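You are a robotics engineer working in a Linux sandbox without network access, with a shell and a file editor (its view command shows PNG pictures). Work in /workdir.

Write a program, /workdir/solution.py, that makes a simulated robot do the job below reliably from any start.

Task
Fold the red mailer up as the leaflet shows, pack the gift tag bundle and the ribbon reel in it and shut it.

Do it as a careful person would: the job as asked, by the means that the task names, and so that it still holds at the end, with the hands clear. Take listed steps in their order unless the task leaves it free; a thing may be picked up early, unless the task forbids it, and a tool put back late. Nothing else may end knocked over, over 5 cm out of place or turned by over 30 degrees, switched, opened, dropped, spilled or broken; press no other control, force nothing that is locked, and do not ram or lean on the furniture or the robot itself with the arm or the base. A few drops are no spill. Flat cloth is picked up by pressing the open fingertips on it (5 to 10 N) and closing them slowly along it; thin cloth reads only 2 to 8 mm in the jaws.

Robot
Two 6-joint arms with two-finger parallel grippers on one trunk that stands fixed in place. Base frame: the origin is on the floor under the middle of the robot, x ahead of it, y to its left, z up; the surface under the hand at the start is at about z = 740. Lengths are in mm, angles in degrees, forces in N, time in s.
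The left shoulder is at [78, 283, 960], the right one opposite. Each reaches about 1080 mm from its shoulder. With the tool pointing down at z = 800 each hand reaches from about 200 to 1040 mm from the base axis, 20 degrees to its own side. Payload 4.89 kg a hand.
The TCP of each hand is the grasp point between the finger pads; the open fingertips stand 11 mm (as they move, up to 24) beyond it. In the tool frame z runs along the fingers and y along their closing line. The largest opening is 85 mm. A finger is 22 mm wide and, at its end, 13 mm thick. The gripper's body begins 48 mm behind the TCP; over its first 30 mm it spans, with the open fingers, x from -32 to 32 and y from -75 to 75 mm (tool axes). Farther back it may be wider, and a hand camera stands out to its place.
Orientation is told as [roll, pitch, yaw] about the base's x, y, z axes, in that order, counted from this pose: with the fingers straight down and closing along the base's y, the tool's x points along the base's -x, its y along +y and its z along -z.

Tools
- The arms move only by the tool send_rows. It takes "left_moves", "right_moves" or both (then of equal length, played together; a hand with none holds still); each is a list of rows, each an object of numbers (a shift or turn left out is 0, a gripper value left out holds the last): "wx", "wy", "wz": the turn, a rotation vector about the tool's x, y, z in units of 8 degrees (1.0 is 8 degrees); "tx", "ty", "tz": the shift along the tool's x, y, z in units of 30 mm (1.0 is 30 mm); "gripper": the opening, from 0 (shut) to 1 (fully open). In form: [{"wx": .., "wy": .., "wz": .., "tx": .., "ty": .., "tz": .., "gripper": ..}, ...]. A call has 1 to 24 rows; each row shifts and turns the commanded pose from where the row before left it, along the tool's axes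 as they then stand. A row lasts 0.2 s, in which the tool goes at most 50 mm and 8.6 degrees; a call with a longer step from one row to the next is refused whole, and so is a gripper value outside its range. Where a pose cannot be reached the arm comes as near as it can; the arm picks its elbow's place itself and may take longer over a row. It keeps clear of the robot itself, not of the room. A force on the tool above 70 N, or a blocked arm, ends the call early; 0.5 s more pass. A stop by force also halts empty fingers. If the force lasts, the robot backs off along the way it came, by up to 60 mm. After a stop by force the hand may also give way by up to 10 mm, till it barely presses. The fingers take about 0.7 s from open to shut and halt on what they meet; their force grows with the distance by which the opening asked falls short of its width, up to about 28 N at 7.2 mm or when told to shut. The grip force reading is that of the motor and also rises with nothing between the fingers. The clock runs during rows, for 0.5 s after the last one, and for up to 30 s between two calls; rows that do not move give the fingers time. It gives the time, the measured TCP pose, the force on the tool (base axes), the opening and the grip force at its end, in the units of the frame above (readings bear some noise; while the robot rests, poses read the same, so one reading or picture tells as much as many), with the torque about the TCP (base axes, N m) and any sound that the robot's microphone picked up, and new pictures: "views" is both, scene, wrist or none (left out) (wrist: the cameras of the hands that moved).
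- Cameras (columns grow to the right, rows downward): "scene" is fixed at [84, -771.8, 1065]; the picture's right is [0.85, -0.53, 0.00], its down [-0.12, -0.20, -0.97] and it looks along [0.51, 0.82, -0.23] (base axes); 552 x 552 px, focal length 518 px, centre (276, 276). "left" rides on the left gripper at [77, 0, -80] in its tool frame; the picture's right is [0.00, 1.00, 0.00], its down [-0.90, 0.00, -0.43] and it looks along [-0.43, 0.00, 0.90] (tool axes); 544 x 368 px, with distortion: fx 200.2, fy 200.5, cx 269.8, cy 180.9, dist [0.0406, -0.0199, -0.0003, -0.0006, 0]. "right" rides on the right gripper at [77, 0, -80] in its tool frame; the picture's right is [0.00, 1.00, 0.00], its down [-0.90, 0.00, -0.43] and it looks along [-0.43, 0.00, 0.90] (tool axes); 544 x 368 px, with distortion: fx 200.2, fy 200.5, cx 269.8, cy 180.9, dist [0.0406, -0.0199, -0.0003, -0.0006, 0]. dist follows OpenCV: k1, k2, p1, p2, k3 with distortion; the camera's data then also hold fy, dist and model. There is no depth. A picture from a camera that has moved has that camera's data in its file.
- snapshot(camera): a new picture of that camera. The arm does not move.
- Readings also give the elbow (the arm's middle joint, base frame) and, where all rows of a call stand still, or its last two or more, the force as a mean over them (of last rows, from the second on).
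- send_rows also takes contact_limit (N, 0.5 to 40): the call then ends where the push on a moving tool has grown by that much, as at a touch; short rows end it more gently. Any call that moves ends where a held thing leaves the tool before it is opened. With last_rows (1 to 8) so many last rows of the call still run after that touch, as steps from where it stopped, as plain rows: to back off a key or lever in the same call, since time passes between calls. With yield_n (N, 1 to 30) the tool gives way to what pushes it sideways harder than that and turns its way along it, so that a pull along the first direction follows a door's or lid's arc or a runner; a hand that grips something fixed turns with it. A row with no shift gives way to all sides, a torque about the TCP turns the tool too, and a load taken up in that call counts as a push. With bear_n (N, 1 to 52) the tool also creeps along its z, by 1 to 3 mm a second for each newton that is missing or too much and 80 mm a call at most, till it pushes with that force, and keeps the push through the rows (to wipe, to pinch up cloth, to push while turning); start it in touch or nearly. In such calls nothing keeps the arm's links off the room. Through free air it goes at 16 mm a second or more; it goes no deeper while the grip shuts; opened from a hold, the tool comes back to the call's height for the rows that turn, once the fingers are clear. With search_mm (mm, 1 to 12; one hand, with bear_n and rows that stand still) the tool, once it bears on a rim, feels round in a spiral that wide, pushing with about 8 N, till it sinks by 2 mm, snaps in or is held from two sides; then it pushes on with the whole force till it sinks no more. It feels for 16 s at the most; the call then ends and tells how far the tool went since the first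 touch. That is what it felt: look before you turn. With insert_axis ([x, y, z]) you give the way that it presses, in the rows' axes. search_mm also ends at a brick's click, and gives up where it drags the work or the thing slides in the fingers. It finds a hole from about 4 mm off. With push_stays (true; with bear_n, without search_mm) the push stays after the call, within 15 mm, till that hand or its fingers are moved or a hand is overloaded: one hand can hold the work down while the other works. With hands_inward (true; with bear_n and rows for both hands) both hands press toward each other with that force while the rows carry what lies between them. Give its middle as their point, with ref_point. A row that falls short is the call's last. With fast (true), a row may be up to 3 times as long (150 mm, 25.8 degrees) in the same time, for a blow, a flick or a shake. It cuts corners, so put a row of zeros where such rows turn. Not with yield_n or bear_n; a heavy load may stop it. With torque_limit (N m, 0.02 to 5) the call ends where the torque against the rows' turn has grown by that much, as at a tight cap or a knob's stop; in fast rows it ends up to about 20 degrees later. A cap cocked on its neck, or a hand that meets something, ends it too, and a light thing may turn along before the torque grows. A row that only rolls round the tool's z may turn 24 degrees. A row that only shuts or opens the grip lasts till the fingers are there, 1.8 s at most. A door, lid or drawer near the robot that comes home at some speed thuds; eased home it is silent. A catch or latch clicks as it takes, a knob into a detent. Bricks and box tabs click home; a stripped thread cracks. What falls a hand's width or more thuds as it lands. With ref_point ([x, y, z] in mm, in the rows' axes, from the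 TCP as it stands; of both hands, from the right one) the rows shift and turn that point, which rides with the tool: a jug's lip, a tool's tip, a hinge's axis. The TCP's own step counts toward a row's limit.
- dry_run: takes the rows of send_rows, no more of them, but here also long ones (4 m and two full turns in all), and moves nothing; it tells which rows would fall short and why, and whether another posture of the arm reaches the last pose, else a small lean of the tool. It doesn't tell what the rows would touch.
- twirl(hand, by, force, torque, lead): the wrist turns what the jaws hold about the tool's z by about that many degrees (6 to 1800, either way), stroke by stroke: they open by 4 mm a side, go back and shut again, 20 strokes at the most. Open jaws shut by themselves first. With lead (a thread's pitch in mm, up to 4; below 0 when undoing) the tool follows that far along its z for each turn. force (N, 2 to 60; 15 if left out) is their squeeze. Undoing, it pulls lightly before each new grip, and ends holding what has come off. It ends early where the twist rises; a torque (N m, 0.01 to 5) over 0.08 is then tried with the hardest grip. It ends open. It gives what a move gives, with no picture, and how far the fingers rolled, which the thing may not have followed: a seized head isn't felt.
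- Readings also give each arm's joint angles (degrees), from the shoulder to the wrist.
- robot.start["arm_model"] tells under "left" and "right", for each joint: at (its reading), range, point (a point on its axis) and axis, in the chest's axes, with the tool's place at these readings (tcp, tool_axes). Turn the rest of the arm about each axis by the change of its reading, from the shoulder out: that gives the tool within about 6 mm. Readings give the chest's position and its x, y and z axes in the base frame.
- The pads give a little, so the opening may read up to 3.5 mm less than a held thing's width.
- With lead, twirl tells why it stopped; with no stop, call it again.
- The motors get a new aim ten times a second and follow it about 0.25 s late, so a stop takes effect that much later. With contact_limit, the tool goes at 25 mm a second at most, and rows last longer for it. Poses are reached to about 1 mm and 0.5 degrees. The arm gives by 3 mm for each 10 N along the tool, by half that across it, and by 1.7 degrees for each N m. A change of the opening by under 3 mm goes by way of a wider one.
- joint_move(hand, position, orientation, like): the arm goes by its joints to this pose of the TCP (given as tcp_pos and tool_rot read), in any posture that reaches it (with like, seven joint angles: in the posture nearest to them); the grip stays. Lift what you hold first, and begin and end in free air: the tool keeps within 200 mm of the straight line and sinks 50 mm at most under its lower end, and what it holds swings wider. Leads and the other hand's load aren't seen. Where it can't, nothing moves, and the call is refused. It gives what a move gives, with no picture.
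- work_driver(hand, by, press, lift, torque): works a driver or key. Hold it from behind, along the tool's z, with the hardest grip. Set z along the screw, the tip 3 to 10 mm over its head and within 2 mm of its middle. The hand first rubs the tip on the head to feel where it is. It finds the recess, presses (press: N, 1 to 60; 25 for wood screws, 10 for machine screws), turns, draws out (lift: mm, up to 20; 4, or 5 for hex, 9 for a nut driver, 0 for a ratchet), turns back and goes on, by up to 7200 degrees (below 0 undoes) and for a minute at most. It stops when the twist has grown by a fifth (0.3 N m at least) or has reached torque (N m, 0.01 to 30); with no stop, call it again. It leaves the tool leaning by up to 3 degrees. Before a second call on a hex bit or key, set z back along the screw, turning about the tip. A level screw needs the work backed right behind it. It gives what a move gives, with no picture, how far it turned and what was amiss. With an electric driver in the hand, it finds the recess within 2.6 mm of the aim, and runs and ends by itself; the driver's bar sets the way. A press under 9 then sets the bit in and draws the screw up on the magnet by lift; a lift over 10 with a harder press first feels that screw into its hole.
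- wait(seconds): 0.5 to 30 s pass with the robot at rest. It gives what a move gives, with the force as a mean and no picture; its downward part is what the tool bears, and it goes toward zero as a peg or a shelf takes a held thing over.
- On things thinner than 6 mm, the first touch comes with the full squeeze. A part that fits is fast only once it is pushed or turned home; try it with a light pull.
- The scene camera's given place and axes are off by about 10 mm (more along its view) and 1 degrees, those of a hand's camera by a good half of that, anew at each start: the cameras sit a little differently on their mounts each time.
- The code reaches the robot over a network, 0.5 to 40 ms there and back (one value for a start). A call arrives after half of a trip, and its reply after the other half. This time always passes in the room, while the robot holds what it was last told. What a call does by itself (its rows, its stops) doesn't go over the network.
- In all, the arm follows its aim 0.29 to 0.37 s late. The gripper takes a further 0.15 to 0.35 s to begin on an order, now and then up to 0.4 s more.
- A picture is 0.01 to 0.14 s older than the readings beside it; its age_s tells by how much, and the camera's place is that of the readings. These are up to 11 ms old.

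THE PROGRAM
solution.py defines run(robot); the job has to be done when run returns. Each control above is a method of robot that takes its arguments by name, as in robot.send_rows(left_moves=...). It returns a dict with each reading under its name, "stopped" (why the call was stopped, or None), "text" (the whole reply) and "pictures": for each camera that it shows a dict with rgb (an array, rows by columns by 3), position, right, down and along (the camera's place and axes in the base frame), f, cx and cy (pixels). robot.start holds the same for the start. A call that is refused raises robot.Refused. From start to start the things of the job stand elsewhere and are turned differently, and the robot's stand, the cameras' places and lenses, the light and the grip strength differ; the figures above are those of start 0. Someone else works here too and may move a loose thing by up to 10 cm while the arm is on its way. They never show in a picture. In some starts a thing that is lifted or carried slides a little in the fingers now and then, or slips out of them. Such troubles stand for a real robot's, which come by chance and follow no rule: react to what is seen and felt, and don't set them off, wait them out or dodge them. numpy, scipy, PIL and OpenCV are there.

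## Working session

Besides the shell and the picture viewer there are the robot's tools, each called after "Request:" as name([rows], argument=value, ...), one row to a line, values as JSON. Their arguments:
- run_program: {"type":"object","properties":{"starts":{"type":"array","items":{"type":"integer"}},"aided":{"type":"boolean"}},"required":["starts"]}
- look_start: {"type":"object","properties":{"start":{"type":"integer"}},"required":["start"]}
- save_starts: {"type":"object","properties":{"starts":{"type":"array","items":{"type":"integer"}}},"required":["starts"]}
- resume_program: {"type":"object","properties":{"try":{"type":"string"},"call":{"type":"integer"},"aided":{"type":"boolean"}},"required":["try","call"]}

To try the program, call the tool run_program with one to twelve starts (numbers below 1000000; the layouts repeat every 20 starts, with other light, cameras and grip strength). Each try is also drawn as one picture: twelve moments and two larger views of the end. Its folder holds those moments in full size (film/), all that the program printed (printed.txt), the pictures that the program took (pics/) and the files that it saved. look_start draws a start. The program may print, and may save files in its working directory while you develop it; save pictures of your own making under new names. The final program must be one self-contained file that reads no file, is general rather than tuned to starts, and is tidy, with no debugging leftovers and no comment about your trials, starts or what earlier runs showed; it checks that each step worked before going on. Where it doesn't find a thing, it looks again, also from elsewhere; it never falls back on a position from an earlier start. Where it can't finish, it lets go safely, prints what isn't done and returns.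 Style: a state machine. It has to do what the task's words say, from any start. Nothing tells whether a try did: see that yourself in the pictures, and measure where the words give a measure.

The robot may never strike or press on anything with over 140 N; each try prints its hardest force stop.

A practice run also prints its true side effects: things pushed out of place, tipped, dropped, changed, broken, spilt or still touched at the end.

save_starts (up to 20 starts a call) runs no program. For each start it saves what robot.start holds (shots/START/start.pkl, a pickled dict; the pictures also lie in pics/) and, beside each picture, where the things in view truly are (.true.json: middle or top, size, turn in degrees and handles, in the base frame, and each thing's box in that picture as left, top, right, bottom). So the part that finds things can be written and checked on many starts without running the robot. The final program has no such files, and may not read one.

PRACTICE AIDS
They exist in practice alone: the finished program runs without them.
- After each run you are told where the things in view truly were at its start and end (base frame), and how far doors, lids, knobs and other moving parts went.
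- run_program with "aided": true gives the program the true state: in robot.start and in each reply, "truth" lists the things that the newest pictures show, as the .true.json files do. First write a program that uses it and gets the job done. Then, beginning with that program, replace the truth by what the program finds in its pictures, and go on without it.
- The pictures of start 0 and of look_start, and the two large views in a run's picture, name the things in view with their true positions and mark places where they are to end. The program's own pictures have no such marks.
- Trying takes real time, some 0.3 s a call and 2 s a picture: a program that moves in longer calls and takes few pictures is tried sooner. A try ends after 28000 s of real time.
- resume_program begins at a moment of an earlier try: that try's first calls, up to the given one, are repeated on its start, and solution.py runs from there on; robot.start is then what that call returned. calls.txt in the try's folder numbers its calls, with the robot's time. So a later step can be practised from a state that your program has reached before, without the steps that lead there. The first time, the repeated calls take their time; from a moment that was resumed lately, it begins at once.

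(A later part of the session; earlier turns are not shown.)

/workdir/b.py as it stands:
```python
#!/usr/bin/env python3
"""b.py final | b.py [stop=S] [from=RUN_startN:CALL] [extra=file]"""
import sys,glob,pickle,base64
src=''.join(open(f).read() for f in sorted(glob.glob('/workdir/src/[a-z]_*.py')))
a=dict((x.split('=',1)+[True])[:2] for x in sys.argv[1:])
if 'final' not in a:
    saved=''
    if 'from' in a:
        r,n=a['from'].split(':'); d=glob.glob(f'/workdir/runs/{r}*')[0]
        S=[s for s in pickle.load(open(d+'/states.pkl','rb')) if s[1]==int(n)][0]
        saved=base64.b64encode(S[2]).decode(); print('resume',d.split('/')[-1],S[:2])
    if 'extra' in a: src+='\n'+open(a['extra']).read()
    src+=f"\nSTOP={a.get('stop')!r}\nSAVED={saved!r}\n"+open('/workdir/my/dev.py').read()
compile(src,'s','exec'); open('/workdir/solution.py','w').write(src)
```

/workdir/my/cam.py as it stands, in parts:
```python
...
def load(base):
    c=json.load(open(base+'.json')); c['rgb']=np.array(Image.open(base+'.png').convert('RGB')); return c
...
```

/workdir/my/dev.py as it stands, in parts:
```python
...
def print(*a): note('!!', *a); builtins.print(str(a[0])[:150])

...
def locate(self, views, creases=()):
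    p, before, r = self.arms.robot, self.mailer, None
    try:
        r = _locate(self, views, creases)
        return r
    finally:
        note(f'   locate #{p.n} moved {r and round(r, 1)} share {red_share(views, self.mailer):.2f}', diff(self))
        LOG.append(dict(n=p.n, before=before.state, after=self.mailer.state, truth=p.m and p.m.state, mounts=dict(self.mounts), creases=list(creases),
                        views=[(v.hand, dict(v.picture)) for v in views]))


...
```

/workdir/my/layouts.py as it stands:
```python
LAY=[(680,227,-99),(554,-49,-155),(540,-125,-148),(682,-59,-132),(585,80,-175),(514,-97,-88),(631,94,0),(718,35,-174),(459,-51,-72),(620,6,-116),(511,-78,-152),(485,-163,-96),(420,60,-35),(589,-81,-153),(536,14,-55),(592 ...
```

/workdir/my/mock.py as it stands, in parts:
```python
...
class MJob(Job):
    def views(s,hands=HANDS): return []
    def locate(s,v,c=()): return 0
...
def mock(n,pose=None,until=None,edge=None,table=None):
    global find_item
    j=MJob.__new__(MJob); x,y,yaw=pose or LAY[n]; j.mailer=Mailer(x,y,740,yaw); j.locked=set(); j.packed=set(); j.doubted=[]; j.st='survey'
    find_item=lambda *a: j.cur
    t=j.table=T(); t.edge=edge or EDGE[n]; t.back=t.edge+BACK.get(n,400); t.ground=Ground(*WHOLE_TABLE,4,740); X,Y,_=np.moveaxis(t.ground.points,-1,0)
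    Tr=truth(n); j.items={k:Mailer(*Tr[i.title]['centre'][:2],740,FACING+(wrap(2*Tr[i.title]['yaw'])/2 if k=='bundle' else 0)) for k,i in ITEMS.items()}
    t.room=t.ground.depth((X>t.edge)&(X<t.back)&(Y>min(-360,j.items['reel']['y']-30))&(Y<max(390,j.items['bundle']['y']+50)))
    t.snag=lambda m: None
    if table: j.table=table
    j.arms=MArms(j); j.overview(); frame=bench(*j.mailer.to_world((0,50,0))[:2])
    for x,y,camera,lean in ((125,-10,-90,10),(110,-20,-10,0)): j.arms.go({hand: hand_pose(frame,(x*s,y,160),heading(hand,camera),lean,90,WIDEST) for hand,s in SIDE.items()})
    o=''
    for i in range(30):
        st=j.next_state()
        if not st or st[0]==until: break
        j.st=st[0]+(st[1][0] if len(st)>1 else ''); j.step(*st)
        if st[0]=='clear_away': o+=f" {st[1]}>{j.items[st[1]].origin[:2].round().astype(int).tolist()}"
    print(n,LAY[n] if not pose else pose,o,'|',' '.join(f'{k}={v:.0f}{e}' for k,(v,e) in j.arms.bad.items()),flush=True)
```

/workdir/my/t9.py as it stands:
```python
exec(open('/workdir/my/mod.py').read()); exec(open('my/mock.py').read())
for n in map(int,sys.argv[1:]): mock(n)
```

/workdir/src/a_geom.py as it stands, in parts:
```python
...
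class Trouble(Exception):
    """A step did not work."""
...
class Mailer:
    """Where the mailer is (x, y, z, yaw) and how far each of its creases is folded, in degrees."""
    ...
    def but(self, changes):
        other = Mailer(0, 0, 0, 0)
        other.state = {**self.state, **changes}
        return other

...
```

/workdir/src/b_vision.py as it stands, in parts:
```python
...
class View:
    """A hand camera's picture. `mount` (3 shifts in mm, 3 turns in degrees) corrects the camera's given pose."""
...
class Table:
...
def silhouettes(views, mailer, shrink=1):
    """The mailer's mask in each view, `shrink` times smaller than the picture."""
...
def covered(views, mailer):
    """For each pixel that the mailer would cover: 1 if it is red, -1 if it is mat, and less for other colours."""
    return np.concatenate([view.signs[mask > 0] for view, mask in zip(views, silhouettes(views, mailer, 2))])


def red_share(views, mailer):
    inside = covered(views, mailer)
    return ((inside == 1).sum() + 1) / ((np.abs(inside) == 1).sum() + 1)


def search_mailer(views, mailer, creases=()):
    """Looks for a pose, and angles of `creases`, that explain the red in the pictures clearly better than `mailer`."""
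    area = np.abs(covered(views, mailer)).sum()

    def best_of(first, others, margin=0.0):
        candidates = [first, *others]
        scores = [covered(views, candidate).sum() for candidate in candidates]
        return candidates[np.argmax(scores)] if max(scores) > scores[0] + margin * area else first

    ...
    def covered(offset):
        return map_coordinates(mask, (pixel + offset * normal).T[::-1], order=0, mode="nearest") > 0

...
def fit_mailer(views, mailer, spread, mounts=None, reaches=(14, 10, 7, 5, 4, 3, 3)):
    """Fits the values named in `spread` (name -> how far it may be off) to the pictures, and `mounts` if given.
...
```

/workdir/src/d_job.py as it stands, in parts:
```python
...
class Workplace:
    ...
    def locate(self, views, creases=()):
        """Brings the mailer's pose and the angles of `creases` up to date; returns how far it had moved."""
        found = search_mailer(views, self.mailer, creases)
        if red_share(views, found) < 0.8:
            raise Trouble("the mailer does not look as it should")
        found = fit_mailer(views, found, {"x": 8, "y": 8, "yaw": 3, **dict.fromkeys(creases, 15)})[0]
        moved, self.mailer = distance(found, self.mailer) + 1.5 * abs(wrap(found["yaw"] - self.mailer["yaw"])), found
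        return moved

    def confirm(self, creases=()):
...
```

```bash
cd /workdir; python3 - <<'E'
def edit(p,pairs):
    s=open(p).read()
    for a,b in pairs:
        assert s.count(a)==1,(a,s.count(a)); s=s.replace(a,b)
    open(p,'w').write(s)
edit('/workdir/src/b_vision.py',[('''    inside = covered(views, mailer)
    return ((inside == 1).sum() + 1) / ((np.abs(inside) == 1).sum() + 1)
''','''    inside = covered(views, mailer)
    return (inside == 1).sum() / ((np.abs(inside) == 1).sum() + 100)


def stray_share(views, mailer):
    """How much of the red on and around the mailer lies outside its silhouette."""
    near = stray = 0
    for view, mask in zip(views, silhouettes(views, mailer, 2)):
        gaps = cv2.distanceTransform(1 - mask, cv2.DIST_L2, 3)[view.signs == 1]
        near, stray = near + (gaps < 20).sum(), stray + ((gaps > 2) & (gaps < 20)).sum()
    return stray / max(near, 1)
''')])
edit('/workdir/src/d_job.py',[('''        if red_share(views, found) < 0.8:
            raise Trouble("the mailer does not look as it should")
        found = fit_mailer(views, found, {"x": 8, "y": 8, "yaw": 3, **dict.fromkeys(creases, 15)})[0]
''','''        found = fit_mailer(views, found, {"x": 8, "y": 8, "yaw": 3, **dict.fromkeys(creases, 15)})[0]
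        if red_share(views, found) < 0.8 or stray_share(views, found) > 0.2:
            raise Trouble("the mailer does not look as it should")
''')])
edit('/workdir/my/dev.py',[("share {red_share(views, self.mailer):.2f}'","share {red_share(views, self.mailer):.2f} {stray_share(views, self.mailer):.2f}'")])
edit('/workdir/my/mock.py',[("j.locked=set();","j.locked=set(); j.swept=set();")])
E
cat > my/t10.py <<'E'
exec(open('/workdir/my/mod.py').read())
import pickle
M=lambda s: s and Mailer(0,0,0,0).but(s)
for d in sys.argv[1:]:
  for dd in sorted(glob.glob('/workdir/runs/'+d+'*')):
    R=[]
    for e in pickle.load(open(dd+'/log.pkl','rb')):
        V=[View(h,p,e['mounts'][h]) for h,p in e['views']]; m=M(e['after'])
        R.append((e['n'],round(float(red_share(V,m)),2),round(float(stray_share(V,m)),2)))
    print(dd[-11:],sorted(R,key=lambda r:r[1])[:2],sorted(R,key=lambda r:-r[2])[:3])
E
python3 my/t10.py 042_start7[0-5] 047 056; python3 my/t9.py 5 8 7 2>&1 | cut -c1-700; ./b.py
```

```text
042_start70 [(219, 0.97, 0.0), (251, 0.97, 0.0)] [(45, 0.99, 0.01), (29, 1.0, 0.0), (41, 0.99, 0.0)]
042_start71 [(146, 0.98, 0.0), (189, 0.98, 0.0)] [(41, 0.99, 0.01), (57, 0.99, 0.01), (29, 1.0, 0.0)]
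042_start72 [(226, 0.96, 0.0), (179, 0.98, 0.0)] [(114, 0.99, 0.01), (133, 0.99, 0.01), (33, 1.0, 0.0)]
042_start73 [(237, 0.96, 0.0), (260, 0.97, 0.02)] [(42, 0.99, 0.02), (58, 0.99, 0.02), (128, 0.99, 0.02)]
042_start74 [(246, 0.96, 0.0), (169, 0.97, 0.0)] [(238, 0.98, 0.02), (272, 0.98, 0.02), (286, 0.98, 0.02)]
042_start75 [(256, 0.97, 0.01), (209, 0.98, 0.0)] [(27, 0.99, 0.01), (256, 0.97, 0.01), (266, 0.99, 0.01)]
047_start60 [(266, 0.96, 0.0), (290, 0.96, 0.0)] [(81, 0.99, 0.02), (154, 0.98, 0.02), (173, 0.99, 0.02)]
047_start65 [(349, 0.94, 0.0), (332, 0.95, 0.0)] [(49, 0.99, 0.09), (71, 0.99, 0.03), (53, 1.0, 0.02)]
047_start71 [(233, 0.96, 0.0), (258, 0.96, 0.0)] [(48, 0.99, 0.01), (29, 1.0, 0.0), (52, 0.99, 0.0)]
047_start78 [(219, 0.47, 0.4), (320, 0.7, 0.25)] [(219, 0.47, 0.4), (228, 0.79, 0.3), (244, 0.82, 0.3)]
056_start65 [(396, 0.0, 0.0)] [(396, 0.0, 0.0)]
Traceback (most recent call last):
  File "/workdir/my/t9.py", line 2, in <module>
    for n in map(int,sys.argv[1:]): mock(n)
                                    ~~~~^^^
  File "<string>", line 65, in mock
  File "src", line 1457, in step
  File "src", line 1014, in pack
  File "src", line 978, in look_in_box
IndexError: list index out of range
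```

```bash
cd /workdir; sed -i 's/def views(s,hands=HANDS): return \[\]/def views(s,hands=HANDS): return [None]*len(hands)/' my/mock.py; python3 my/t9.py 5 8 7 2>&1 | cut -c1-700
```

```text
5 (514, -97, -88)  bundle>[452, 296] | 
8 (459, -51, -72)  reel>[424, -292] bundle>[400, 296] | 
7 (718, 35, -174)  bundle>[732, 280] | 
```

Request:
run_program(starts=[61,62,63,64,66,67,68,69,98,94,90,92], aided=true)

```text
start 61: the program ran to its end; ended at 849 s after 366 calls; force stops 0; side effects: none; picture: runs/057_start61/film.png
truly, at the start (base frame, mm): red mailer middle [554.0, -49.0, 741.0], turned -155.0 degrees; gift tag bundle middle [646.0, 222.0, 748.0], turned -140.0 degrees; red mailer inside top [556.0, -52.0, 742.0], turned -155.0 degrees; ribbon reel middle [445.0, -247.0, 749.0], turned -36.0 degrees; red mailer tuck flap middle [652.0, -260.0, 741.0], turned to -0.0 degrees (shut 90.0, open 0.0); red mailer lid middle [621.0, -192.0, 741.0], turned to -0.0 degrees (shut 90.0, open 0.0); red mailer right lid wing middle [536.0, -232.0, 741.0], turned to 0.0 degrees (shut 90.0, open 0.0); red mailer left lid wing middle [706.0, -154.0, 741.0], turned to 0.0 degrees (shut 90.0, open 0.0); red mailer back wall middle [588.0, -121.0, 741.0], turned to -0.0 degrees (shut 90.0, open 0.0); red mailer right back ear middle [496.0, -161.0, 741.0], turned to 0.0 degrees (shut 90.0, open 0.0); red mailer left back ear middle [678.0, -77.0, 741.0], turned to 0.0 degrees (shut 90.0, open 0.0); red mailer right outer wall middle [455.0, -94.0, 741.0], turned to -0.0 degrees (shut 90.0, open 0.0); red mailer right wall top middle [427.0, -107.0, 741.0], turned to -0.0 degrees (shut 90.0, open 0.0); red mailer left outer wall middle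 [654.0, -3.0, 741.0], turned to -0.0 degrees (shut 90.0, open 0.0); red mailer left front ear middle [613.0, 64.0, 741.0], turned to -0.0 degrees (shut 90.0, open 0.0); red mailer right inner wall middle [400.0, -120.0, 741.0], turned to -0.0 degrees (shut 90.0, open 0.0)
truly, at the end (base frame, mm): red mailer right wall top middle [437.0, -76.0, 798.0], turned to 86.9 degrees (shut 90.0, open 0.0); red mailer left wall top middle [439.0, 82.0, 798.0], turned to 87.6 degrees (shut 90.0, open 0.0); red mailer right lid wing middle [436.0, -68.0, 776.0], turned to 93.3 degrees (shut 90.0, open 0.0); red mailer right outer wall middle [437.0, -78.0, 770.0], turned to 89.5 degrees (shut 90.0, open 0.0); red mailer right inner wall middle [437.0, -73.0, 770.0], turned to 92.4 degrees (shut 90.0, open 0.0); red mailer lid middle [438.0, 3.0, 797.0], turned to 89.5 degrees (shut 90.0, open 0.0); red mailer left lid wing middle [438.0, 74.0, 776.0], turned to 94.2 degrees (shut 90.0, open 0.0); red mailer left outer wall middle [439.0, 84.0, 770.0], turned to 89.5 degrees (shut 90.0, open 0.0); red mailer left inner wall middle [439.0, 79.0, 770.0], turned to 91.7 degrees (shut 90.0, open 0.0); red mailer tuck flap middle [388.0, 4.0, 771.0], turned to 90.1 degrees (shut 90.0, open 0.0); red mailer back wall middle [488.0, 3.0, 770.0], turned to 91.3 degrees (shut 90.0, open 0.0); red mailer front wall middle [386.0, 4.0, 769.0], turned to 89.0 degrees (shut 90.0, open 0.0); mailer leaflet middle [868.0, 30.0, 873.0], turned -75.0 degrees
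truly, parts that move: red mailer tuck flap turns from 90 (shut) to 0 (open) degrees: -0 at the start, -0 to 106.6 on the way, 90.1 at the end; red mailer lid turns from 90 (shut) to 0 (open) degrees: -0 at the start, -20.2 to 89.5 on the way, 89.5 at the end; red mailer right lid wing turns from 90 (shut) to 0 (open) degrees: 0 at the start, 0 to 160.8 on the way, 93.3 at the end; red mailer left lid wing turns from 90 (shut) to 0 (open) degrees: 0 at the start, 0 to 160 on the way, 94.2 at the end; red mailer back wall turns from 90 (shut) to 0 (open) degrees: -0 at the start, -0 to 105.6 on the way, 91.3 at the end; red mailer right back ear turns from 90 (shut) to 0 (open) degrees: 0 at the start, -13.4 to 152.6 on the way, 89.5 at the end; red mailer left back ear turns from 90 (shut) to 0 (open) degrees: 0 at the start, -13.4 to 151.3 on the way, 89.5 at the end; red mailer right outer wall turns from 90 (shut) to 0 (open) degrees: -0 at the start, -0.2 to 90.4 on the way, 89.5 at the end
The mailer is packed and shut.

start 62: the program ran to its end; ended at 806 s after 342 calls; force stops 0; side effects: none; picture: runs/057_start62/film.png
truly, at the start (base frame, mm): red mailer middle [540.0, -125.0, 741.0], turned -148.0 degrees; gift tag bundle middle [591.0, 203.0, 748.0], turned 147.0 degrees; red mailer inside top [542.0, -129.0, 742.0], turned -148.0 degrees; ribbon reel middle [465.0, -332.0, 749.0], turned 82.0 degrees; red mailer right lid wing middle [545.0, -310.0, 741.0], turned to 0.0 degrees (shut 90.0, open 0.0); red mailer lid middle [624.0, -259.0, 741.0], turned to -0.0 degrees (shut 90.0, open 0.0); red mailer tuck flap middle [663.0, -323.0, 741.0], turned to -0.0 degrees (shut 90.0, open 0.0); red mailer right back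 ear middle [496.0, -245.0, 741.0], turned to 0.0 degrees (shut 90.0, open 0.0); red mailer back wall middle [582.0, -193.0, 741.0], turned to -0.0 degrees (shut 90.0, open 0.0); red mailer left lid wing middle [704.0, -211.0, 741.0], turned to 0.0 degrees (shut 90.0, open 0.0); red mailer left front ear middle [584.0, -6.0, 741.0], turned to -0.0 degrees (shut 90.0, open 0.0); red mailer right outer wall middle [447.0, -183.0, 741.0], turned to -0.0 degrees (shut 90.0, open 0.0); red mailer left back ear middle [667.0, -138.0, 741.0], turned to 0.0 degrees (shut 90.0, open 0.0); red mailer left inner wall middle [685.0, -35.0, 741.0], turned to -0.0 degrees (shut 90.0, open 0.0); red mailer right wall top middle [421.0, -200.0, 741.0], turned to -0.0 degrees (shut 90.0, open 0.0); red mailer left wall top middle [659.0, -51.0, 741.0], turned to -0.0 degrees (shut 90.0, open 0.0)
truly, at the end (base frame, mm): red mailer right wall top middle [492.0, -79.0, 798.0], turned to 87.0 degrees (shut 90.0, open 0.0); red mailer left wall top middle [490.0, 78.0, 798.0], turned to 86.6 degrees (shut 90.0, open 0.0); red mailer right lid wing middle [492.0, -72.0, 775.0], turned to 92.7 degrees (shut 90.0, open 0.0); red mailer right outer wall middle [492.0, -81.0, 770.0], turned to 89.5 degrees (shut 90.0, open 0.0); red mailer right inner wall middle [492.0, -76.0, 770.0], turned to 92.3 degrees (shut 90.0, open 0.0); red mailer right front ear middle [461.0, -79.0, 769.0], turned to 89.4 degrees (shut 90.0, open 0.0); red mailer lid middle [491.0, 0.0, 796.0], turned to 91.7 degrees (shut 90.0, open 0.0); red mailer left lid wing middle [490.0, 69.0, 775.0], turned to 97.8 degrees (shut 90.0, open 0.0); red mailer left outer wall middle [490.0, 81.0, 770.0], turned to 89.5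 degrees (shut 90.0, open 0.0); red mailer left inner wall middle [490.0, 76.0, 771.0], turned to 92.6 degrees (shut 90.0, open 0.0); red mailer left front ear middle [459.0, 78.0, 769.0], turned to 89.7 degrees (shut 90.0, open 0.0); red mailer back wall middle [542.0, 0.0, 770.0], turned to 90.6 degrees (shut 90.0, open 0.0); red mailer tuck flap middle [442.0, -1.0, 768.0], turned to 87.7 degrees (shut 90.0, open 0.0); red mailer front wall middle [438.0, -1.0, 769.0], turned to 85.7 degrees (shut 90.0, open 0.0); mailer leaflet middle [944.0, -68.0, 873.0], turned -80.0 degrees
truly, parts that move: red mailer right lid wing turns from 90 (shut) to 0 (open) degrees: 0 at the start, 0 to 157.7 on the way, 92.7 at the end; red mailer lid turns from 90 (shut) to 0 (open) degrees: -0 at the start, -20.3 to 91.8 on the way, 91.7 at the end; red mailer tuck flap turns from 90 (shut) to 0 (open) degrees: -0 at the start, -0 to 99.7 on the way, 87.7 at the end; red mailer right back ear turns from 90 (shut) to 0 (open) degrees: 0 at the start, -12.7 to 151.8 on the way, 89.5 at the end; red mailer back wall turns from 90 (shut) to 0 (open) degrees: -0 at the start, -0.1 to 105.2 on the way, 90.6 at the end; red mailer left lid wing turns from 90 (shut) to 0 (open) degrees: 0 at the start, 0 to 166.5 on the way, 97.8 at the end; red mailer left front ear turns from 90 (shut) to 0 (open) degrees: -0 at the start, -12.7 to 156 on the way, 89.7 at the end; red mailer right outer wall turns from 90 (shut) to 0 (open) degrees: -0 at the start, -0 to 90.5 on the way, 89.5 at the end
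The mailer is packed and shut.

start 63: the program ran to its end; ended at 797 s after 335 calls; force stops 0; side effects: none; picture: runs/057_start63/film.png
truly, at the start (base frame, mm): red mailer middle [682.0, -58.0, 741.0], turned -132.0 degrees; gift tag bundle middle [642.0, 183.0, 748.0], turned -122.0 degrees; red mailer inside top [685.0, -61.0, 742.0], turned -132.0 degrees; ribbon reel middle [649.0, -303.0, 749.0], turned -177.0 degrees; red mailer left front ear middle [692.0, 68.0, 741.0], turned to -0.0 degrees (shut 90.0, open 0.0); red mailer right inner wall middle [568.0, -185.0, 741.0], turned to -0.0 degrees (shut 90.0, open 0.0); red mailer front wall middle [624.0, -6.0, 741.0], turned to 0.0 degrees (shut 90.0, open 0.0); red mailer left wall top middle [776.0, 46.0, 741.0], turned to -0.0 degrees (shut 90.0, open 0.0); red mailer left inner wall middle [796.0, 68.0, 741.0], turned to -0.0 degrees (shut 90.0, open 0.0); red mailer left outer wall middle [756.0, 23.0, 741.0], turned to -0.0 degrees (shut 90.0, open 0.0); red mailer right wall top middle [588.0, -163.0, 741.0], turned to -0.0 degrees (shut 90.0, open 0.0); red mailer right back ear middle [673.0, -185.0, 741.0], turned to 0.0 degrees (shut 90.0, open 0.0); red mailer right outer wall middle [609.0, -140.0, 741.0], turned to -0.0 degrees (shut 90.0, open 0.0); red mailer right lid wing middle [738.0, -235.0, 741.0], turned to 0.0 degrees (shut 90.0, open 0.0); red mailer right front ear middle [557.0, -81.0, 741.0], turned to -0.0 degrees (shut 90.0, open 0.0); red mailer left back ear middle [808.0, -36.0, 741.0], turned to 0.0 degrees (shut 90.0, open 0.0)
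truly, at the end (base frame, mm): red mailer right wall top middle [544.0, -78.0, 798.0], turned to 86.6 degrees (shut 90.0, open 0.0); red mailer left wall top middle [544.0, 80.0, 798.0], turned to 85.3 degrees (shut 90.0, open 0.0); red mailer right lid wing middle [543.0, -70.0, 775.0], turned to 95.0 degrees (shut 90.0, open 0.0); red mailer right outer wall middle [544.0, -80.0, 770.0], turned to 89.5 degrees (shut 90.0, open 0.0); red mailer right inner wall middle [544.0, -75.0, 771.0], turned to 92.7 degrees (shut 90.0, open 0.0); red mailer lid middle [544.0, 1.0, 796.0], turned to 90.9 degrees (shut 90.0, open 0.0); red mailer left lid wing middle [544.0, 73.0, 775.0], turned to 92.5 degrees (shut 90.0, open 0.0); red mailer left outer wall middle [544.0, 82.0, 770.0], turned to 89.5 degrees (shut 90.0, open 0.0); red mailer left inner wall middle [544.0, 77.0, 771.0], turned to 93.9 degrees (shut 90.0, open 0.0); red mailer left front ear middle [513.0, 80.0, 769.0], turned to 89.4 degrees (shut 90.0, open 0.0); red mailer back wall middle [594.0, 1.0, 770.0], turned to 91.3 degrees (shut 90.0, open 0.0); red mailer tuck flap middle [495.0, 1.0, 769.0], turned to 88.6 degrees (shut 90.0, open 0.0); red mailer front wall middle [491.0, 1.0, 769.0], turned to 85.8 degrees (shut 90.0, open 0.0)
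truly, parts that move: red mailer left front ear turns from 90 (shut) to 0 (open) degrees: -0 at the start, -11.9 to 151.8 on the way, 89.4 at the end; red mailer right inner wall turns from 90 (shut) to 0 (open) degrees: -0 at the start, -0 to 155.9 on the way, 92.7 at the end; red mailer front wall turns from 90 (shut) to 0 (open) degrees: 0 at the start, 0 to 146.7 on the way, 85.8 at the end; red mailer left wall top turns from 90 (shut) to 0 (open) degrees: -0 at the start, -1.1 to 88.3 on the way, 85.3 at the end; red mailer left inner wall turns from 90 (shut) to 0 (open) degrees: -0 at the start, -0 to 155.9 on the way, 93.9 at the end; red mailer left outer wall turns from 90 (shut) to 0 (open) degrees: -0 at the start, -3 to 90.5 on the way, 89.5 at the end; red mailer right wall top turns from 90 (shut) to 0 (open) degrees: -0 at the start, -0 to 89 on the way, 86.6 at the end; red mailer right back ear turns from 90 (shut) to 0 (open) degrees: 0 at the start, -18.1 to 143.5 on the way, 89.5 at the end
The mailer is packed and shut.

start 64: the program ran to its end; ended at 859 s after 373 calls; force stops 0; side effects: none; picture: runs/057_start64/film.png
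truly, at the start (base frame, mm): red mailer middle [585.0, 80.0, 741.0], turned -175.0 degrees; gift tag bundle middle [512.0, 331.0, 748.0], turned 113.0 degrees; red mailer inside top [585.0, 76.0, 742.0], turned -175.0 degrees; ribbon reel middle [665.0, -334.0, 749.0], turned -73.0 degrees; red mailer tuck flap middle [606.0, -152.0, 741.0], turned to -0.0 degrees (shut 90.0, open 0.0); red mailer lid middle [599.0, -77.0, 741.0], turned to -0.0 degrees (shut 90.0, open 0.0); red mailer right lid wing middle [506.0, -86.0, 741.0], turned to 0.0 degrees (shut 90.0, open 0.0); red mailer left lid wing middle [692.0, -70.0, 741.0], turned to 0.0 degrees (shut 90.0, open 0.0); red mailer left front ear middle [678.0, 167.0, 741.0], turned to -0.0 degrees (shut 90.0, open 0.0); red mailer back wall middle [592.0, 1.0, 741.0], turned to -0.0 degrees (shut 90.0, open 0.0); red mailer front wall middle [578.0, 159.0, 741.0], turned to 0.0 degrees (shut 90.0, open 0.0); red mailer right back ear middle [491.0, -6.0, 741.0], turned to 0.0 degrees (shut 90.0, open 0.0); red mailer left wall top middle [724.0, 93.0, 741.0], turned to -0.0 degrees (shut 90.0, open 0.0); red mailer left outer wall middle [694.0, 90.0, 741.0], turned to -0.0 degrees (shut 90.0, open 0.0); red mailer left back ear middle [692.0, 12.0, 741.0], turned to 0.0 degrees (shut 90.0, open 0.0); red mailer left inner wall middle [754.0, 96.0, 741.0], turned to -0.0 degrees (shut 90.0, open 0.0)
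truly, at the end (base frame, mm): red mailer middle [488.0, -1.0, 741.0], turned -90.0 degrees; gift tag bundle middle [486.0, 10.0, 750.0], turned -180.0 degrees; red mailer inside top [492.0, -1.0, 742.0], turned -90.0 degrees; ribbon reel middle [510.0, -38.0, 751.0], turned -79.0 degrees; red mailer tuck flap middle [632.0, -1.0, 861.0], turned to 67.2 degrees (shut 90.0, open 0.0); red mailer right lid wing middle [579.0, -72.0, 837.0], turned to 93.6 degrees (shut 90.0, open 0.0); red mailer left lid wing middle [579.0, 70.0, 837.0], turned to 94.4 degrees (shut 90.0, open 0.0); red mailer lid middle [586.0, -1.0, 817.0], turned to -67.4 degrees (shut 90.0, open 0.0); red mailer left wall top middle [488.0, 77.0, 798.0], turned to 89.4 degrees (shut 90.0, open 0.0); red mailer right wall top middle [488.0, -80.0, 798.0], turned to 85.8 degrees (shut 90.0, open 0.0); red mailer left outer wall middle [488.0, 80.0, 770.0], turned to 89.5 degrees (shut 90.0, open 0.0); red mailer left inner wall middle [488.0, 74.0, 770.0], turned to 89.8 degrees (shut 90.0, open 0.0); red mailer back wall middle [540.0, -1.0, 770.0], turned to 89.5 degrees (shut 90.0, open 0.0); red mailer right back ear middle [518.0, -80.0, 768.0], turned to 89.4 degrees (shut 90.0, open 0.0); red mailer right inner wall middle [488.0, -77.0, 771.0], turned to 93.4 degrees (shut 90.0, open 0.0); red mailer right outer wall middle [489.0, -83.0, 770.0], turned to 89.5 degrees (shut 90.0, open 0.0)
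truly, parts that move: red mailer tuck flap turns from 90 (shut) to 0 (open) degrees: -0 at the start, -0 to 88.7 on the way, 67.2 at the end; red mailer lid turns from 90 (shut) to 0 (open) degrees: -0 at the start, -116.1 to 82.3 on the way, -67.4 at the end; red mailer right lid wing turns from 90 (shut) to 0 (open) degrees: 0 at the start, 0 to 159.3 on the way, 93.6 at the end; red mailer left lid wing turns from 90 (shut) to 0 (open) degrees: 0 at the start, 0 to 160.8 on the way, 94.4 at the end; red mailer left front ear turns from 90 (shut) to 0 (open) degrees: -0 at the start, -17.6 to 161.5 on the way, 89.8 at the end; red mailer back wall turns from 90 (shut) to 0 (open) degrees: -0 at the start, -0.1 to 104.8 on the way, 89.5 at the end; red mailer front wall turns from 90 (shut) to 0 (open) degrees: 0 at the start, 0 to 147.1 on the way, 91.2 at the end; red mailer right back ear turns from 90 (shut) to 0 (open) degrees: 0 at the start, -9.9 to 152.9 on the way, 89.4 at the end
Not done: lower_lid and the steps after it.

start 66: the program ran to its end; ended at 780 s after 336 calls; force stops 0; side effects: none; picture: runs/057_start66/film.png
truly, at the start (base frame, mm): red mailer middle [631.0, 94.0, 741.0], turned 0.0 degrees; gift tag bundle middle [537.0, 461.0, 748.0], turned -159.0 degrees; red mailer inside top [631.0, 98.0, 742.0], turned 0.0 degrees; ribbon reel middle [756.0, -186.0, 749.0], turned -9.0 degrees; red mailer tuck flap middle [630.0, 327.0, 741.0], turned to -0.0 degrees (shut 90.0, open 0.0); red mailer lid middle [630.0, 252.0, 741.0], turned to -0.0 degrees (shut 90.0, open 0.0); red mailer left lid wing middle [537.0, 252.0, 741.0], turned to 0.0 degrees (shut 90.0, open 0.0); red mailer right lid wing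 middle [724.0, 253.0, 741.0], turned to 0.0 degrees (shut 90.0, open 0.0); red mailer left front ear middle [531.0, 16.0, 741.0], turned to -0.0 degrees (shut 90.0, open 0.0); red mailer front wall middle [631.0, 15.0, 741.0], turned to 0.0 degrees (shut 90.0, open 0.0); red mailer back wall middle [631.0, 173.0, 741.0], turned to -0.0 degrees (shut 90.0, open 0.0); red mailer left back ear middle [530.0, 171.0, 741.0], turned to 0.0 degrees (shut 90.0, open 0.0); red mailer left outer wall middle [521.0, 93.0, 741.0], turned to -0.0 degrees (shut 90.0, open 0.0); red mailer right back ear middle [731.0, 172.0, 741.0], turned to 0.0 degrees (shut 90.0, open 0.0); red mailer left wall top middle [491.0, 93.0, 741.0], turned to -0.0 degrees (shut 90.0, open 0.0); red mailer right front ear middle [732.0, 16.0, 741.0], turned to -0.0 degrees (shut 90.0, open 0.0)
truly, at the end (base frame, mm): red mailer right wall top middle [531.0, -107.0, 798.0], turned to 85.3 degrees (shut 90.0, open 0.0); red mailer left wall top middle [535.0, 51.0, 798.0], turned to 87.1 degrees (shut 90.0, open 0.0); red mailer right lid wing middle [530.0, -100.0, 775.0], turned to 91.8 degrees (shut 90.0, open 0.0); red mailer right outer wall middle [530.0, -109.0, 770.0], turned to 89.5 degrees (shut 90.0, open 0.0); red mailer right inner wall middle [531.0, -104.0, 771.0], turned to 94.0 degrees (shut 90.0, open 0.0); red mailer lid middle [533.0, -28.0, 796.0], turned to 91.0 degrees (shut 90.0, open 0.0); red mailer left lid wing middle [535.0, 43.0, 775.0], turned to 94.8 degrees (shut 90.0, open 0.0); red mailer left outer wall middle [535.0, 53.0, 770.0], turned to 89.5 degrees (shut 90.0, open 0.0); red mailer left inner wall middle [535.0, 48.0, 770.0], turned to 92.2 degrees (shut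 90.0, open 0.0); red mailer left front ear middle [505.0, 52.0, 769.0], turned to 89.7 degrees (shut 90.0, open 0.0); red mailer tuck flap middle [483.0, -26.0, 768.0], turned to 88.5 degrees (shut 90.0, open 0.0); red mailer back wall middle [583.0, -29.0, 770.0], turned to 91.3 degrees (shut 90.0, open 0.0); red mailer front wall middle [480.0, -26.0, 769.0], turned to 86.1 degrees (shut 90.0, open 0.0); mailer leaflet middle [1008.0, 18.0, 873.0], turned -88.0 degrees
truly, parts that move: red mailer tuck flap turns from 90 (shut) to 0 (open) degrees: -0 at the start, -0 to 101.2 on the way, 88.5 at the end; red mailer lid turns from 90 (shut) to 0 (open) degrees: -0 at the start, -19.4 to 91.1 on the way, 91 at the end; red mailer left lid wing turns from 90 (shut) to 0 (open) degrees: 0 at the start, 0 to 161.4 on the way, 94.8 at the end; red mailer right lid wing turns from 90 (shut) to 0 (open) degrees: 0 at the start, 0 to 156.2 on the way, 91.8 at the end; red mailer left front ear turns from 90 (shut) to 0 (open) degrees: -0 at the start, -18.2 to 158.5 on the way, 89.7 at the end; red mailer front wall turns from 90 (shut) to 0 (open) degrees: 0 at the start, 0 to 146.1 on the way, 86.1 at the end; red mailer back wall turns from 90 (shut) to 0 (open) degrees: -0 at the start, -0.1 to 104.7 on the way, 91.3 at the end; red mailer left back ear turns from 90 (shut) to 0 (open) degrees: 0 at the start, -13 to 151 on the way, 89.5 at the end
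The mailer is packed and shut.

start 67: the program ran to its end; ended at 816 s after 337 calls; force stops 0; side effects: none; picture: runs/057_start67/film.png
truly, at the start (base frame, mm): red mailer middle [718.0, 35.0, 741.0], turned -174.0 degrees; gift tag bundle middle [708.0, 229.0, 748.0], turned -11.0 degrees; red mailer inside top [718.0, 31.0, 742.0], turned -174.0 degrees; ribbon reel middle [673.0, -323.0, 749.0], turned -169.0 degrees; red mailer right front ear middle [609.0, 101.0, 741.0], turned to -0.0 degrees (shut 90.0, open 0.0); red mailer right inner wall middle [549.0, 16.0, 741.0], turned to -0.0 degrees (shut 90.0, open 0.0); red mailer right wall top middle [578.0, 20.0, 741.0], turned to -0.0 degrees (shut 90.0, open 0.0); red mailer tuck flap middle [744.0, -196.0, 741.0], turned to -0.0 degrees (shut 90.0, open 0.0); red mailer right outer wall middle [609.0, 23.0, 741.0], turned to -0.0 degrees (shut 90.0, open 0.0); red mailer front wall middle [709.0, 114.0, 741.0], turned to 0.0 degrees (shut 90.0, open 0.0); red mailer right lid wing middle [643.0, -133.0, 741.0], turned to 0.0 degrees (shut 90.0, open 0.0); red mailer lid middle [736.0, -122.0, 741.0], turned to -0.0 degrees (shut 90.0, open 0.0); red mailer right back ear middle [627.0, -53.0, 741.0], turned to 0.0 degrees (shut 90.0, open 0.0); red mailer left front ear middle [809.0, 124.0, 741.0], turned to -0.0 degrees (shut 90.0, open 0.0); red mailer left lid wing middle [829.0, -112.0, 741.0], turned to 0.0 degrees (shut 90.0, open 0.0)
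truly, at the end (base frame, mm): red mailer right wall top middle [593.0, -82.0, 798.0], turned to 85.5 degrees (shut 90.0, open 0.0); red mailer left wall top middle [595.0, 75.0, 798.0], turned to 86.4 degrees (shut 90.0, open 0.0); red mailer right lid wing middle [593.0, -74.0, 775.0], turned to 96.8 degrees (shut 90.0, open 0.0); red mailer right outer wall middle [593.0, -85.0, 770.0], turned to 89.5 degrees (shut 90.0, open 0.0); red mailer right inner wall middle [593.0, -80.0, 771.0], turned to 93.7 degrees (shut 90.0, open 0.0); red mailer right front ear middle [562.0, -82.0, 769.0], turned to 89.4 degrees (shut 90.0, open 0.0); red mailer lid middle [594.0, -4.0, 796.0], turned to 90.6 degrees (shut 90.0, open 0.0); red mailer left lid wing middle [594.0, 67.0, 775.0], turned to 95.8 degrees (shut 90.0, open 0.0); red mailer left outer wall middle [595.0, 77.0, 770.0], turned to 89.5 degrees (shut 90.0, open 0.0); red mailer left inner wall middle [595.0, 72.0, 771.0], turned to 92.8 degrees (shut 90.0, open 0.0); red mailer left front ear middle [564.0, 75.0, 769.0], turned to 89.5 degrees (shut 90.0, open 0.0); red mailer back wall middle [644.0, -4.0, 770.0], turned to 91.3 degrees (shut 90.0, open 0.0); red mailer tuck flap middle [545.0, -3.0, 769.0], turned to 88.8 degrees (shut 90.0, open 0.0); red mailer front wall middle [541.0, -3.0, 769.0], turned to 85.8 degrees (shut 90.0, open 0.0)
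truly, parts that move: red mailer right front ear turns from 90 (shut) to 0 (open) degrees: -0 at the start, -14.3 to 158 on the way, 89.4 at the end; red mailer right inner wall turns from 90 (shut) to 0 (open) degrees: -0 at the start, -0 to 156 on the way, 93.7 at the end; red mailer right wall top turns from 90 (shut) to 0 (open) degrees: -0 at the start, -0 to 87.9 on the way, 85.5 at the end; red mailer tuck flap turns from 90 (shut) to 0 (open) degrees: -0 at the start, -0 to 106.8 on the way, 88.8 at the end; red mailer right outer wall turns from 90 (shut) to 0 (open) degrees: -0 at the start, -0.2 to 90.5 on the way, 89.5 at the end; red mailer front wall turns from 90 (shut) to 0 (open) degrees: 0 at the start, 0 to 144.9 on the way, 85.8 at the end; red mailer right lid wing turns from 90 (shut) to 0 (open) degrees: 0 at the start, 0 to 164.6 on the way, 96.8 at the end; red mailer lid turns from 90 (shut) to 0 (open) degrees: -0 at the start, -19.6 to 90.7 on the way, 90.6 at the end
The mailer is packed and shut.

start 68: the program ran to its end; ended at 569 s after 260 calls; force stops 0; side effects: none; picture: runs/057_start68/film.png
truly, at the start (base frame, mm): red mailer middle [459.0, -51.0, 741.0], turned -72.0 degrees; gift tag bundle middle [399.0, 186.0, 748.0], turned -179.0 degrees; red mailer inside top [463.0, -49.0, 742.0], turned -72.0 degrees; ribbon reel middle [448.0, -265.0, 749.0], turned 156.0 degrees; red mailer left lid wing middle [582.0, 87.0, 741.0], turned to 0.0 degrees (shut 90.0, open 0.0); red mailer left back ear middle [503.0, 69.0, 741.0], turned to 0.0 degrees (shut 90.0, open 0.0); red mailer left inner wall middle [408.0, 112.0, 741.0], turned to -0.0 degrees (shut 90.0, open 0.0); red mailer left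 wall top middle [417.0, 83.0, 741.0], turned to -0.0 degrees (shut 90.0, open 0.0); red mailer left outer wall middle [426.0, 54.0, 741.0], turned to -0.0 degrees (shut 90.0, open 0.0); red mailer lid middle [610.0, -2.0, 741.0], turned to -0.0 degrees (shut 90.0, open 0.0); red mailer tuck flap middle [681.0, 20.0, 741.0], turned to -0.0 degrees (shut 90.0, open 0.0); red mailer back wall middle [535.0, -26.0, 741.0], turned to -0.0 degrees (shut 90.0, open 0.0); red mailer right inner wall middle [511.0, -213.0, 741.0], turned to -0.0 degrees (shut 90.0, open 0.0); red mailer right wall top middle [502.0, -184.0, 741.0], turned to -0.0 degrees (shut 90.0, open 0.0); red mailer left front ear middle [355.0, 22.0, 741.0], turned to -0.0 degrees (shut 90.0, open 0.0); red mailer right outer wall middle [493.0, -155.0, 741.0], turned to -0.0 degrees (shut 90.0, open 0.0)
truly, at the end (base frame, mm): red mailer middle [357.0, -4.0, 741.0], turned -96.0 degrees; gift tag bundle middle [401.0, 299.0, 748.0], turned -180.0 degrees; red mailer inside top [361.0, -5.0, 742.0], turned -96.0 degrees; ribbon reel middle [437.0, -297.0, 749.0], turned 155.0 degrees; red mailer tuck flap middle [437.0, -13.0, 921.0], turned to 0.2 degrees (shut 90.0, open 0.0); red mailer left lid wing middle [435.0, 81.0, 848.0], turned to 0.6 degrees (shut 90.0, open 0.0); red mailer right lid wing middle [407.0, -102.0, 849.0], turned to 23.3 degrees (shut 90.0, open 0.0); red mailer lid middle [425.0, -12.0, 846.0], turned to 0.3 degrees (shut 90.0, open 0.0); red mailer right inner wall middle [346.0, -96.0, 798.0], turned to 79.0 degrees (shut 90.0, open 0.0); red mailer right wall top middle [344.0, -121.0, 787.0], turned to 32.3 degrees (shut 90.0, open 0.0); red mailer right back ear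 middle [381.0, -87.0, 771.0], turned to 85.8 degrees (shut 90.0, open 0.0); red mailer left back ear middle [399.0, 72.0, 771.0], turned to 83.7 degrees (shut 90.0, open 0.0); red mailer right outer wall middle [346.0, -103.0, 763.0], turned to 49.7 degrees (shut 90.0, open 0.0); red mailer right front ear middle [317.0, -79.0, 769.0], turned to 89.4 degrees (shut 90.0, open 0.0); red mailer left front ear middle [335.0, 76.0, 769.0], turned to 92.1 degrees (shut 90.0, open 0.0); red mailer back wall middle [412.0, -10.0, 769.0], turned to 80.3 degrees (shut 90.0, open 0.0)
truly, parts that move: red mailer left lid wing turns from 90 (shut) to 0 (open) degrees: 0 at the start, 0 to 0.7 on the way, 0.6 at the end; red mailer left back ear turns from 90 (shut) to 0 (open) degrees: 0 at the start, -18.2 to 143.5 on the way, 83.7 at the end; red mailer left inner wall turns from 90 (shut) to 0 (open) degrees: -0 at the start, -0 to 1.7 on the way, 1 at the end; red mailer left wall top turns from 90 (shut) to 0 (open) degrees: -0 at the start, -1.1 to 1.2 on the way, 1.2 at the end; red mailer left outer wall turns from 90 (shut) to 0 (open) degrees: -0 at the start, -2.4 to 2.3 on the way, 0.4 at the end; red mailer lid turns from 90 (shut) to 0 (open) degrees: -0 at the start, -0.2 to 9.6 on the way, 0.3 at the end; red mailer tuck flap turns from 90 (shut) to 0 (open) degrees: -0 at the start, -0 to 0.3 on the way, 0.2 at the end; red mailer back wall turns from 90 (shut) to 0 (open) degrees: -0 at the start, -0.1 to 106.2 on the way, 80.3 at the end
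roll_side right: the arm was stopped: right hand out of reach, approached as far as the arm can: row 15 (row 15: the arm would meet the robot's body; 
roll_side right: the arm was stopped: right hand out of reach, approached as far as the arm can: row 14 (row 14: the arm would meet the robot's body; 
roll_side right: the arm was stopped: right hand out of reach, approached as far as the arm can: row 14 (row 14: the arm would meet the robot's body; 
roll_side right: the arm was stopped: right hand out of reach, approached as far as the arm can: row 15 (row 15: the arm would meet the robot's body; 
Not done: roll_side right and the steps after it.

start 69: the program ran to its end; ended at 798 s after 332 calls; force stops 0; side effects: none; picture: runs/057_start69/film.png
truly, at the start (base frame, mm): red mailer middle [620.0, 6.0, 741.0], turned -116.0 degrees; gift tag bundle middle [777.0, 259.0, 748.0], turned -160.0 degrees; red mailer inside top [623.0, 4.0, 742.0], turned -116.0 degrees; ribbon reel middle [649.0, -264.0, 749.0], turned -115.0 degrees; red mailer left inner wall middle [694.0, 159.0, 741.0], turned to -0.0 degrees (shut 90.0, open 0.0); red mailer left front ear middle [593.0, 130.0, 741.0], turned to -0.0 degrees (shut 90.0, open 0.0); red mailer left wall top middle [681.0, 132.0, 741.0], turned to -0.0 degrees (shut 90.0, open 0.0); red mailer left outer wall middle [667.0, 104.0, 741.0], turned to -0.0 degrees (shut 90.0, open 0.0); red mailer right inner wall middle [546.0, -148.0, 741.0], turned to -0.0 degrees (shut 90.0, open 0.0); red mailer left back ear middle [734.0, 63.0, 741.0], turned to 0.0 degrees (shut 90.0, open 0.0); red mailer right wall top middle [559.0, -121.0, 741.0], turned to -0.0 degrees (shut 90.0,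 open 0.0); red mailer right back ear middle [646.0, -119.0, 741.0], turned to 0.0 degrees (shut 90.0, open 0.0); red mailer front wall middle [548.0, 40.0, 741.0], turned to 0.0 degrees (shut 90.0, open 0.0); red mailer right lid wing middle [722.0, -148.0, 741.0], turned to 0.0 degrees (shut 90.0, open 0.0); red mailer right outer wall middle [572.0, -93.0, 741.0], turned to -0.0 degrees (shut 90.0, open 0.0); village card middle [660.0, -590.0, 796.0], turned -90.0 degrees
truly, at the end (base frame, mm): red mailer right wall top middle [528.0, -75.0, 798.0], turned to 85.3 degrees (shut 90.0, open 0.0); red mailer left wall top middle [542.0, 82.0, 798.0], turned to 86.3 degrees (shut 90.0, open 0.0); red mailer right lid wing middle [529.0, -67.0, 775.0], turned to 94.6 degrees (shut 90.0, open 0.0); red mailer right outer wall middle [528.0, -77.0, 770.0], turned to 89.5 degrees (shut 90.0, open 0.0); red mailer right inner wall middle [529.0, -72.0, 771.0], turned to 94.0 degrees (shut 90.0, open 0.0); red mailer right front ear middle [498.0, -72.0, 769.0], turned to 89.4 degrees (shut 90.0, open 0.0); red mailer lid middle [535.0, 4.0, 796.0], turned to 91.0 degrees (shut 90.0, open 0.0); red mailer left lid wing middle [541.0, 74.0, 775.0], turned to 94.9 degrees (shut 90.0, open 0.0); red mailer left outer wall middle [542.0, 84.0, 770.0], turned to 89.5 degrees (shut 90.0, open 0.0); red mailer left inner wall middle [542.0, 79.0, 771.0], turned to 93.0 degrees (shut 90.0, open 0.0); red mailer left front ear middle [511.0, 85.0, 769.0], turned to 89.8 degrees (shut 90.0, open 0.0); red mailer back wall middle [585.0, -1.0, 770.0], turned to 91.3 degrees (shut 90.0, open 0.0); red mailer tuck flap middle [486.0, 8.0, 768.0], turned to 88.5 degrees (shut 90.0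, open 0.0); red mailer front wall middle [482.0, 8.0, 769.0], turned to 85.9 degrees (shut 90.0, open 0.0); mailer leaflet middle [992.0, 85.0, 873.0], turned -92.0 degrees
truly, parts that move: red mailer left inner wall turns from 90 (shut) to 0 (open) degrees: -0 at the start, -0 to 155.9 on the way, 93 at the end; red mailer left front ear turns from 90 (shut) to 0 (open) degrees: -0 at the start, -12 to 155.1 on the way, 89.8 at the end; red mailer left wall top turns from 90 (shut) to 0 (open) degrees: -0 at the start, -1.1 to 88.4 on the way, 86.3 at the end; red mailer left outer wall turns from 90 (shut) to 0 (open) degrees: -0 at the start, -1.7 to 90.5 on the way, 89.5 at the end; red mailer right inner wall turns from 90 (shut) to 0 (open) degrees: -0 at the start, -0 to 156 on the way, 94 at the end; red mailer left back ear turns from 90 (shut) to 0 (open) degrees: 0 at the start, -19.1 to 149.5 on the way, 89.5 at the end; red mailer right wall top turns from 90 (shut) to 0 (open) degrees: -0 at the start, -0 to 88 on the way, 85.3 at the end; red mailer right back ear turns from 90 (shut) to 0 (open) degrees: 0 at the start, -19.1 to 149.7 on the way, 89.5 at the end
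The mailer is packed and shut.

start 98: the program ran to its end; ended at 766 s after 318 calls; force stops 0; side effects: none; picture: runs/057_start98/film.png
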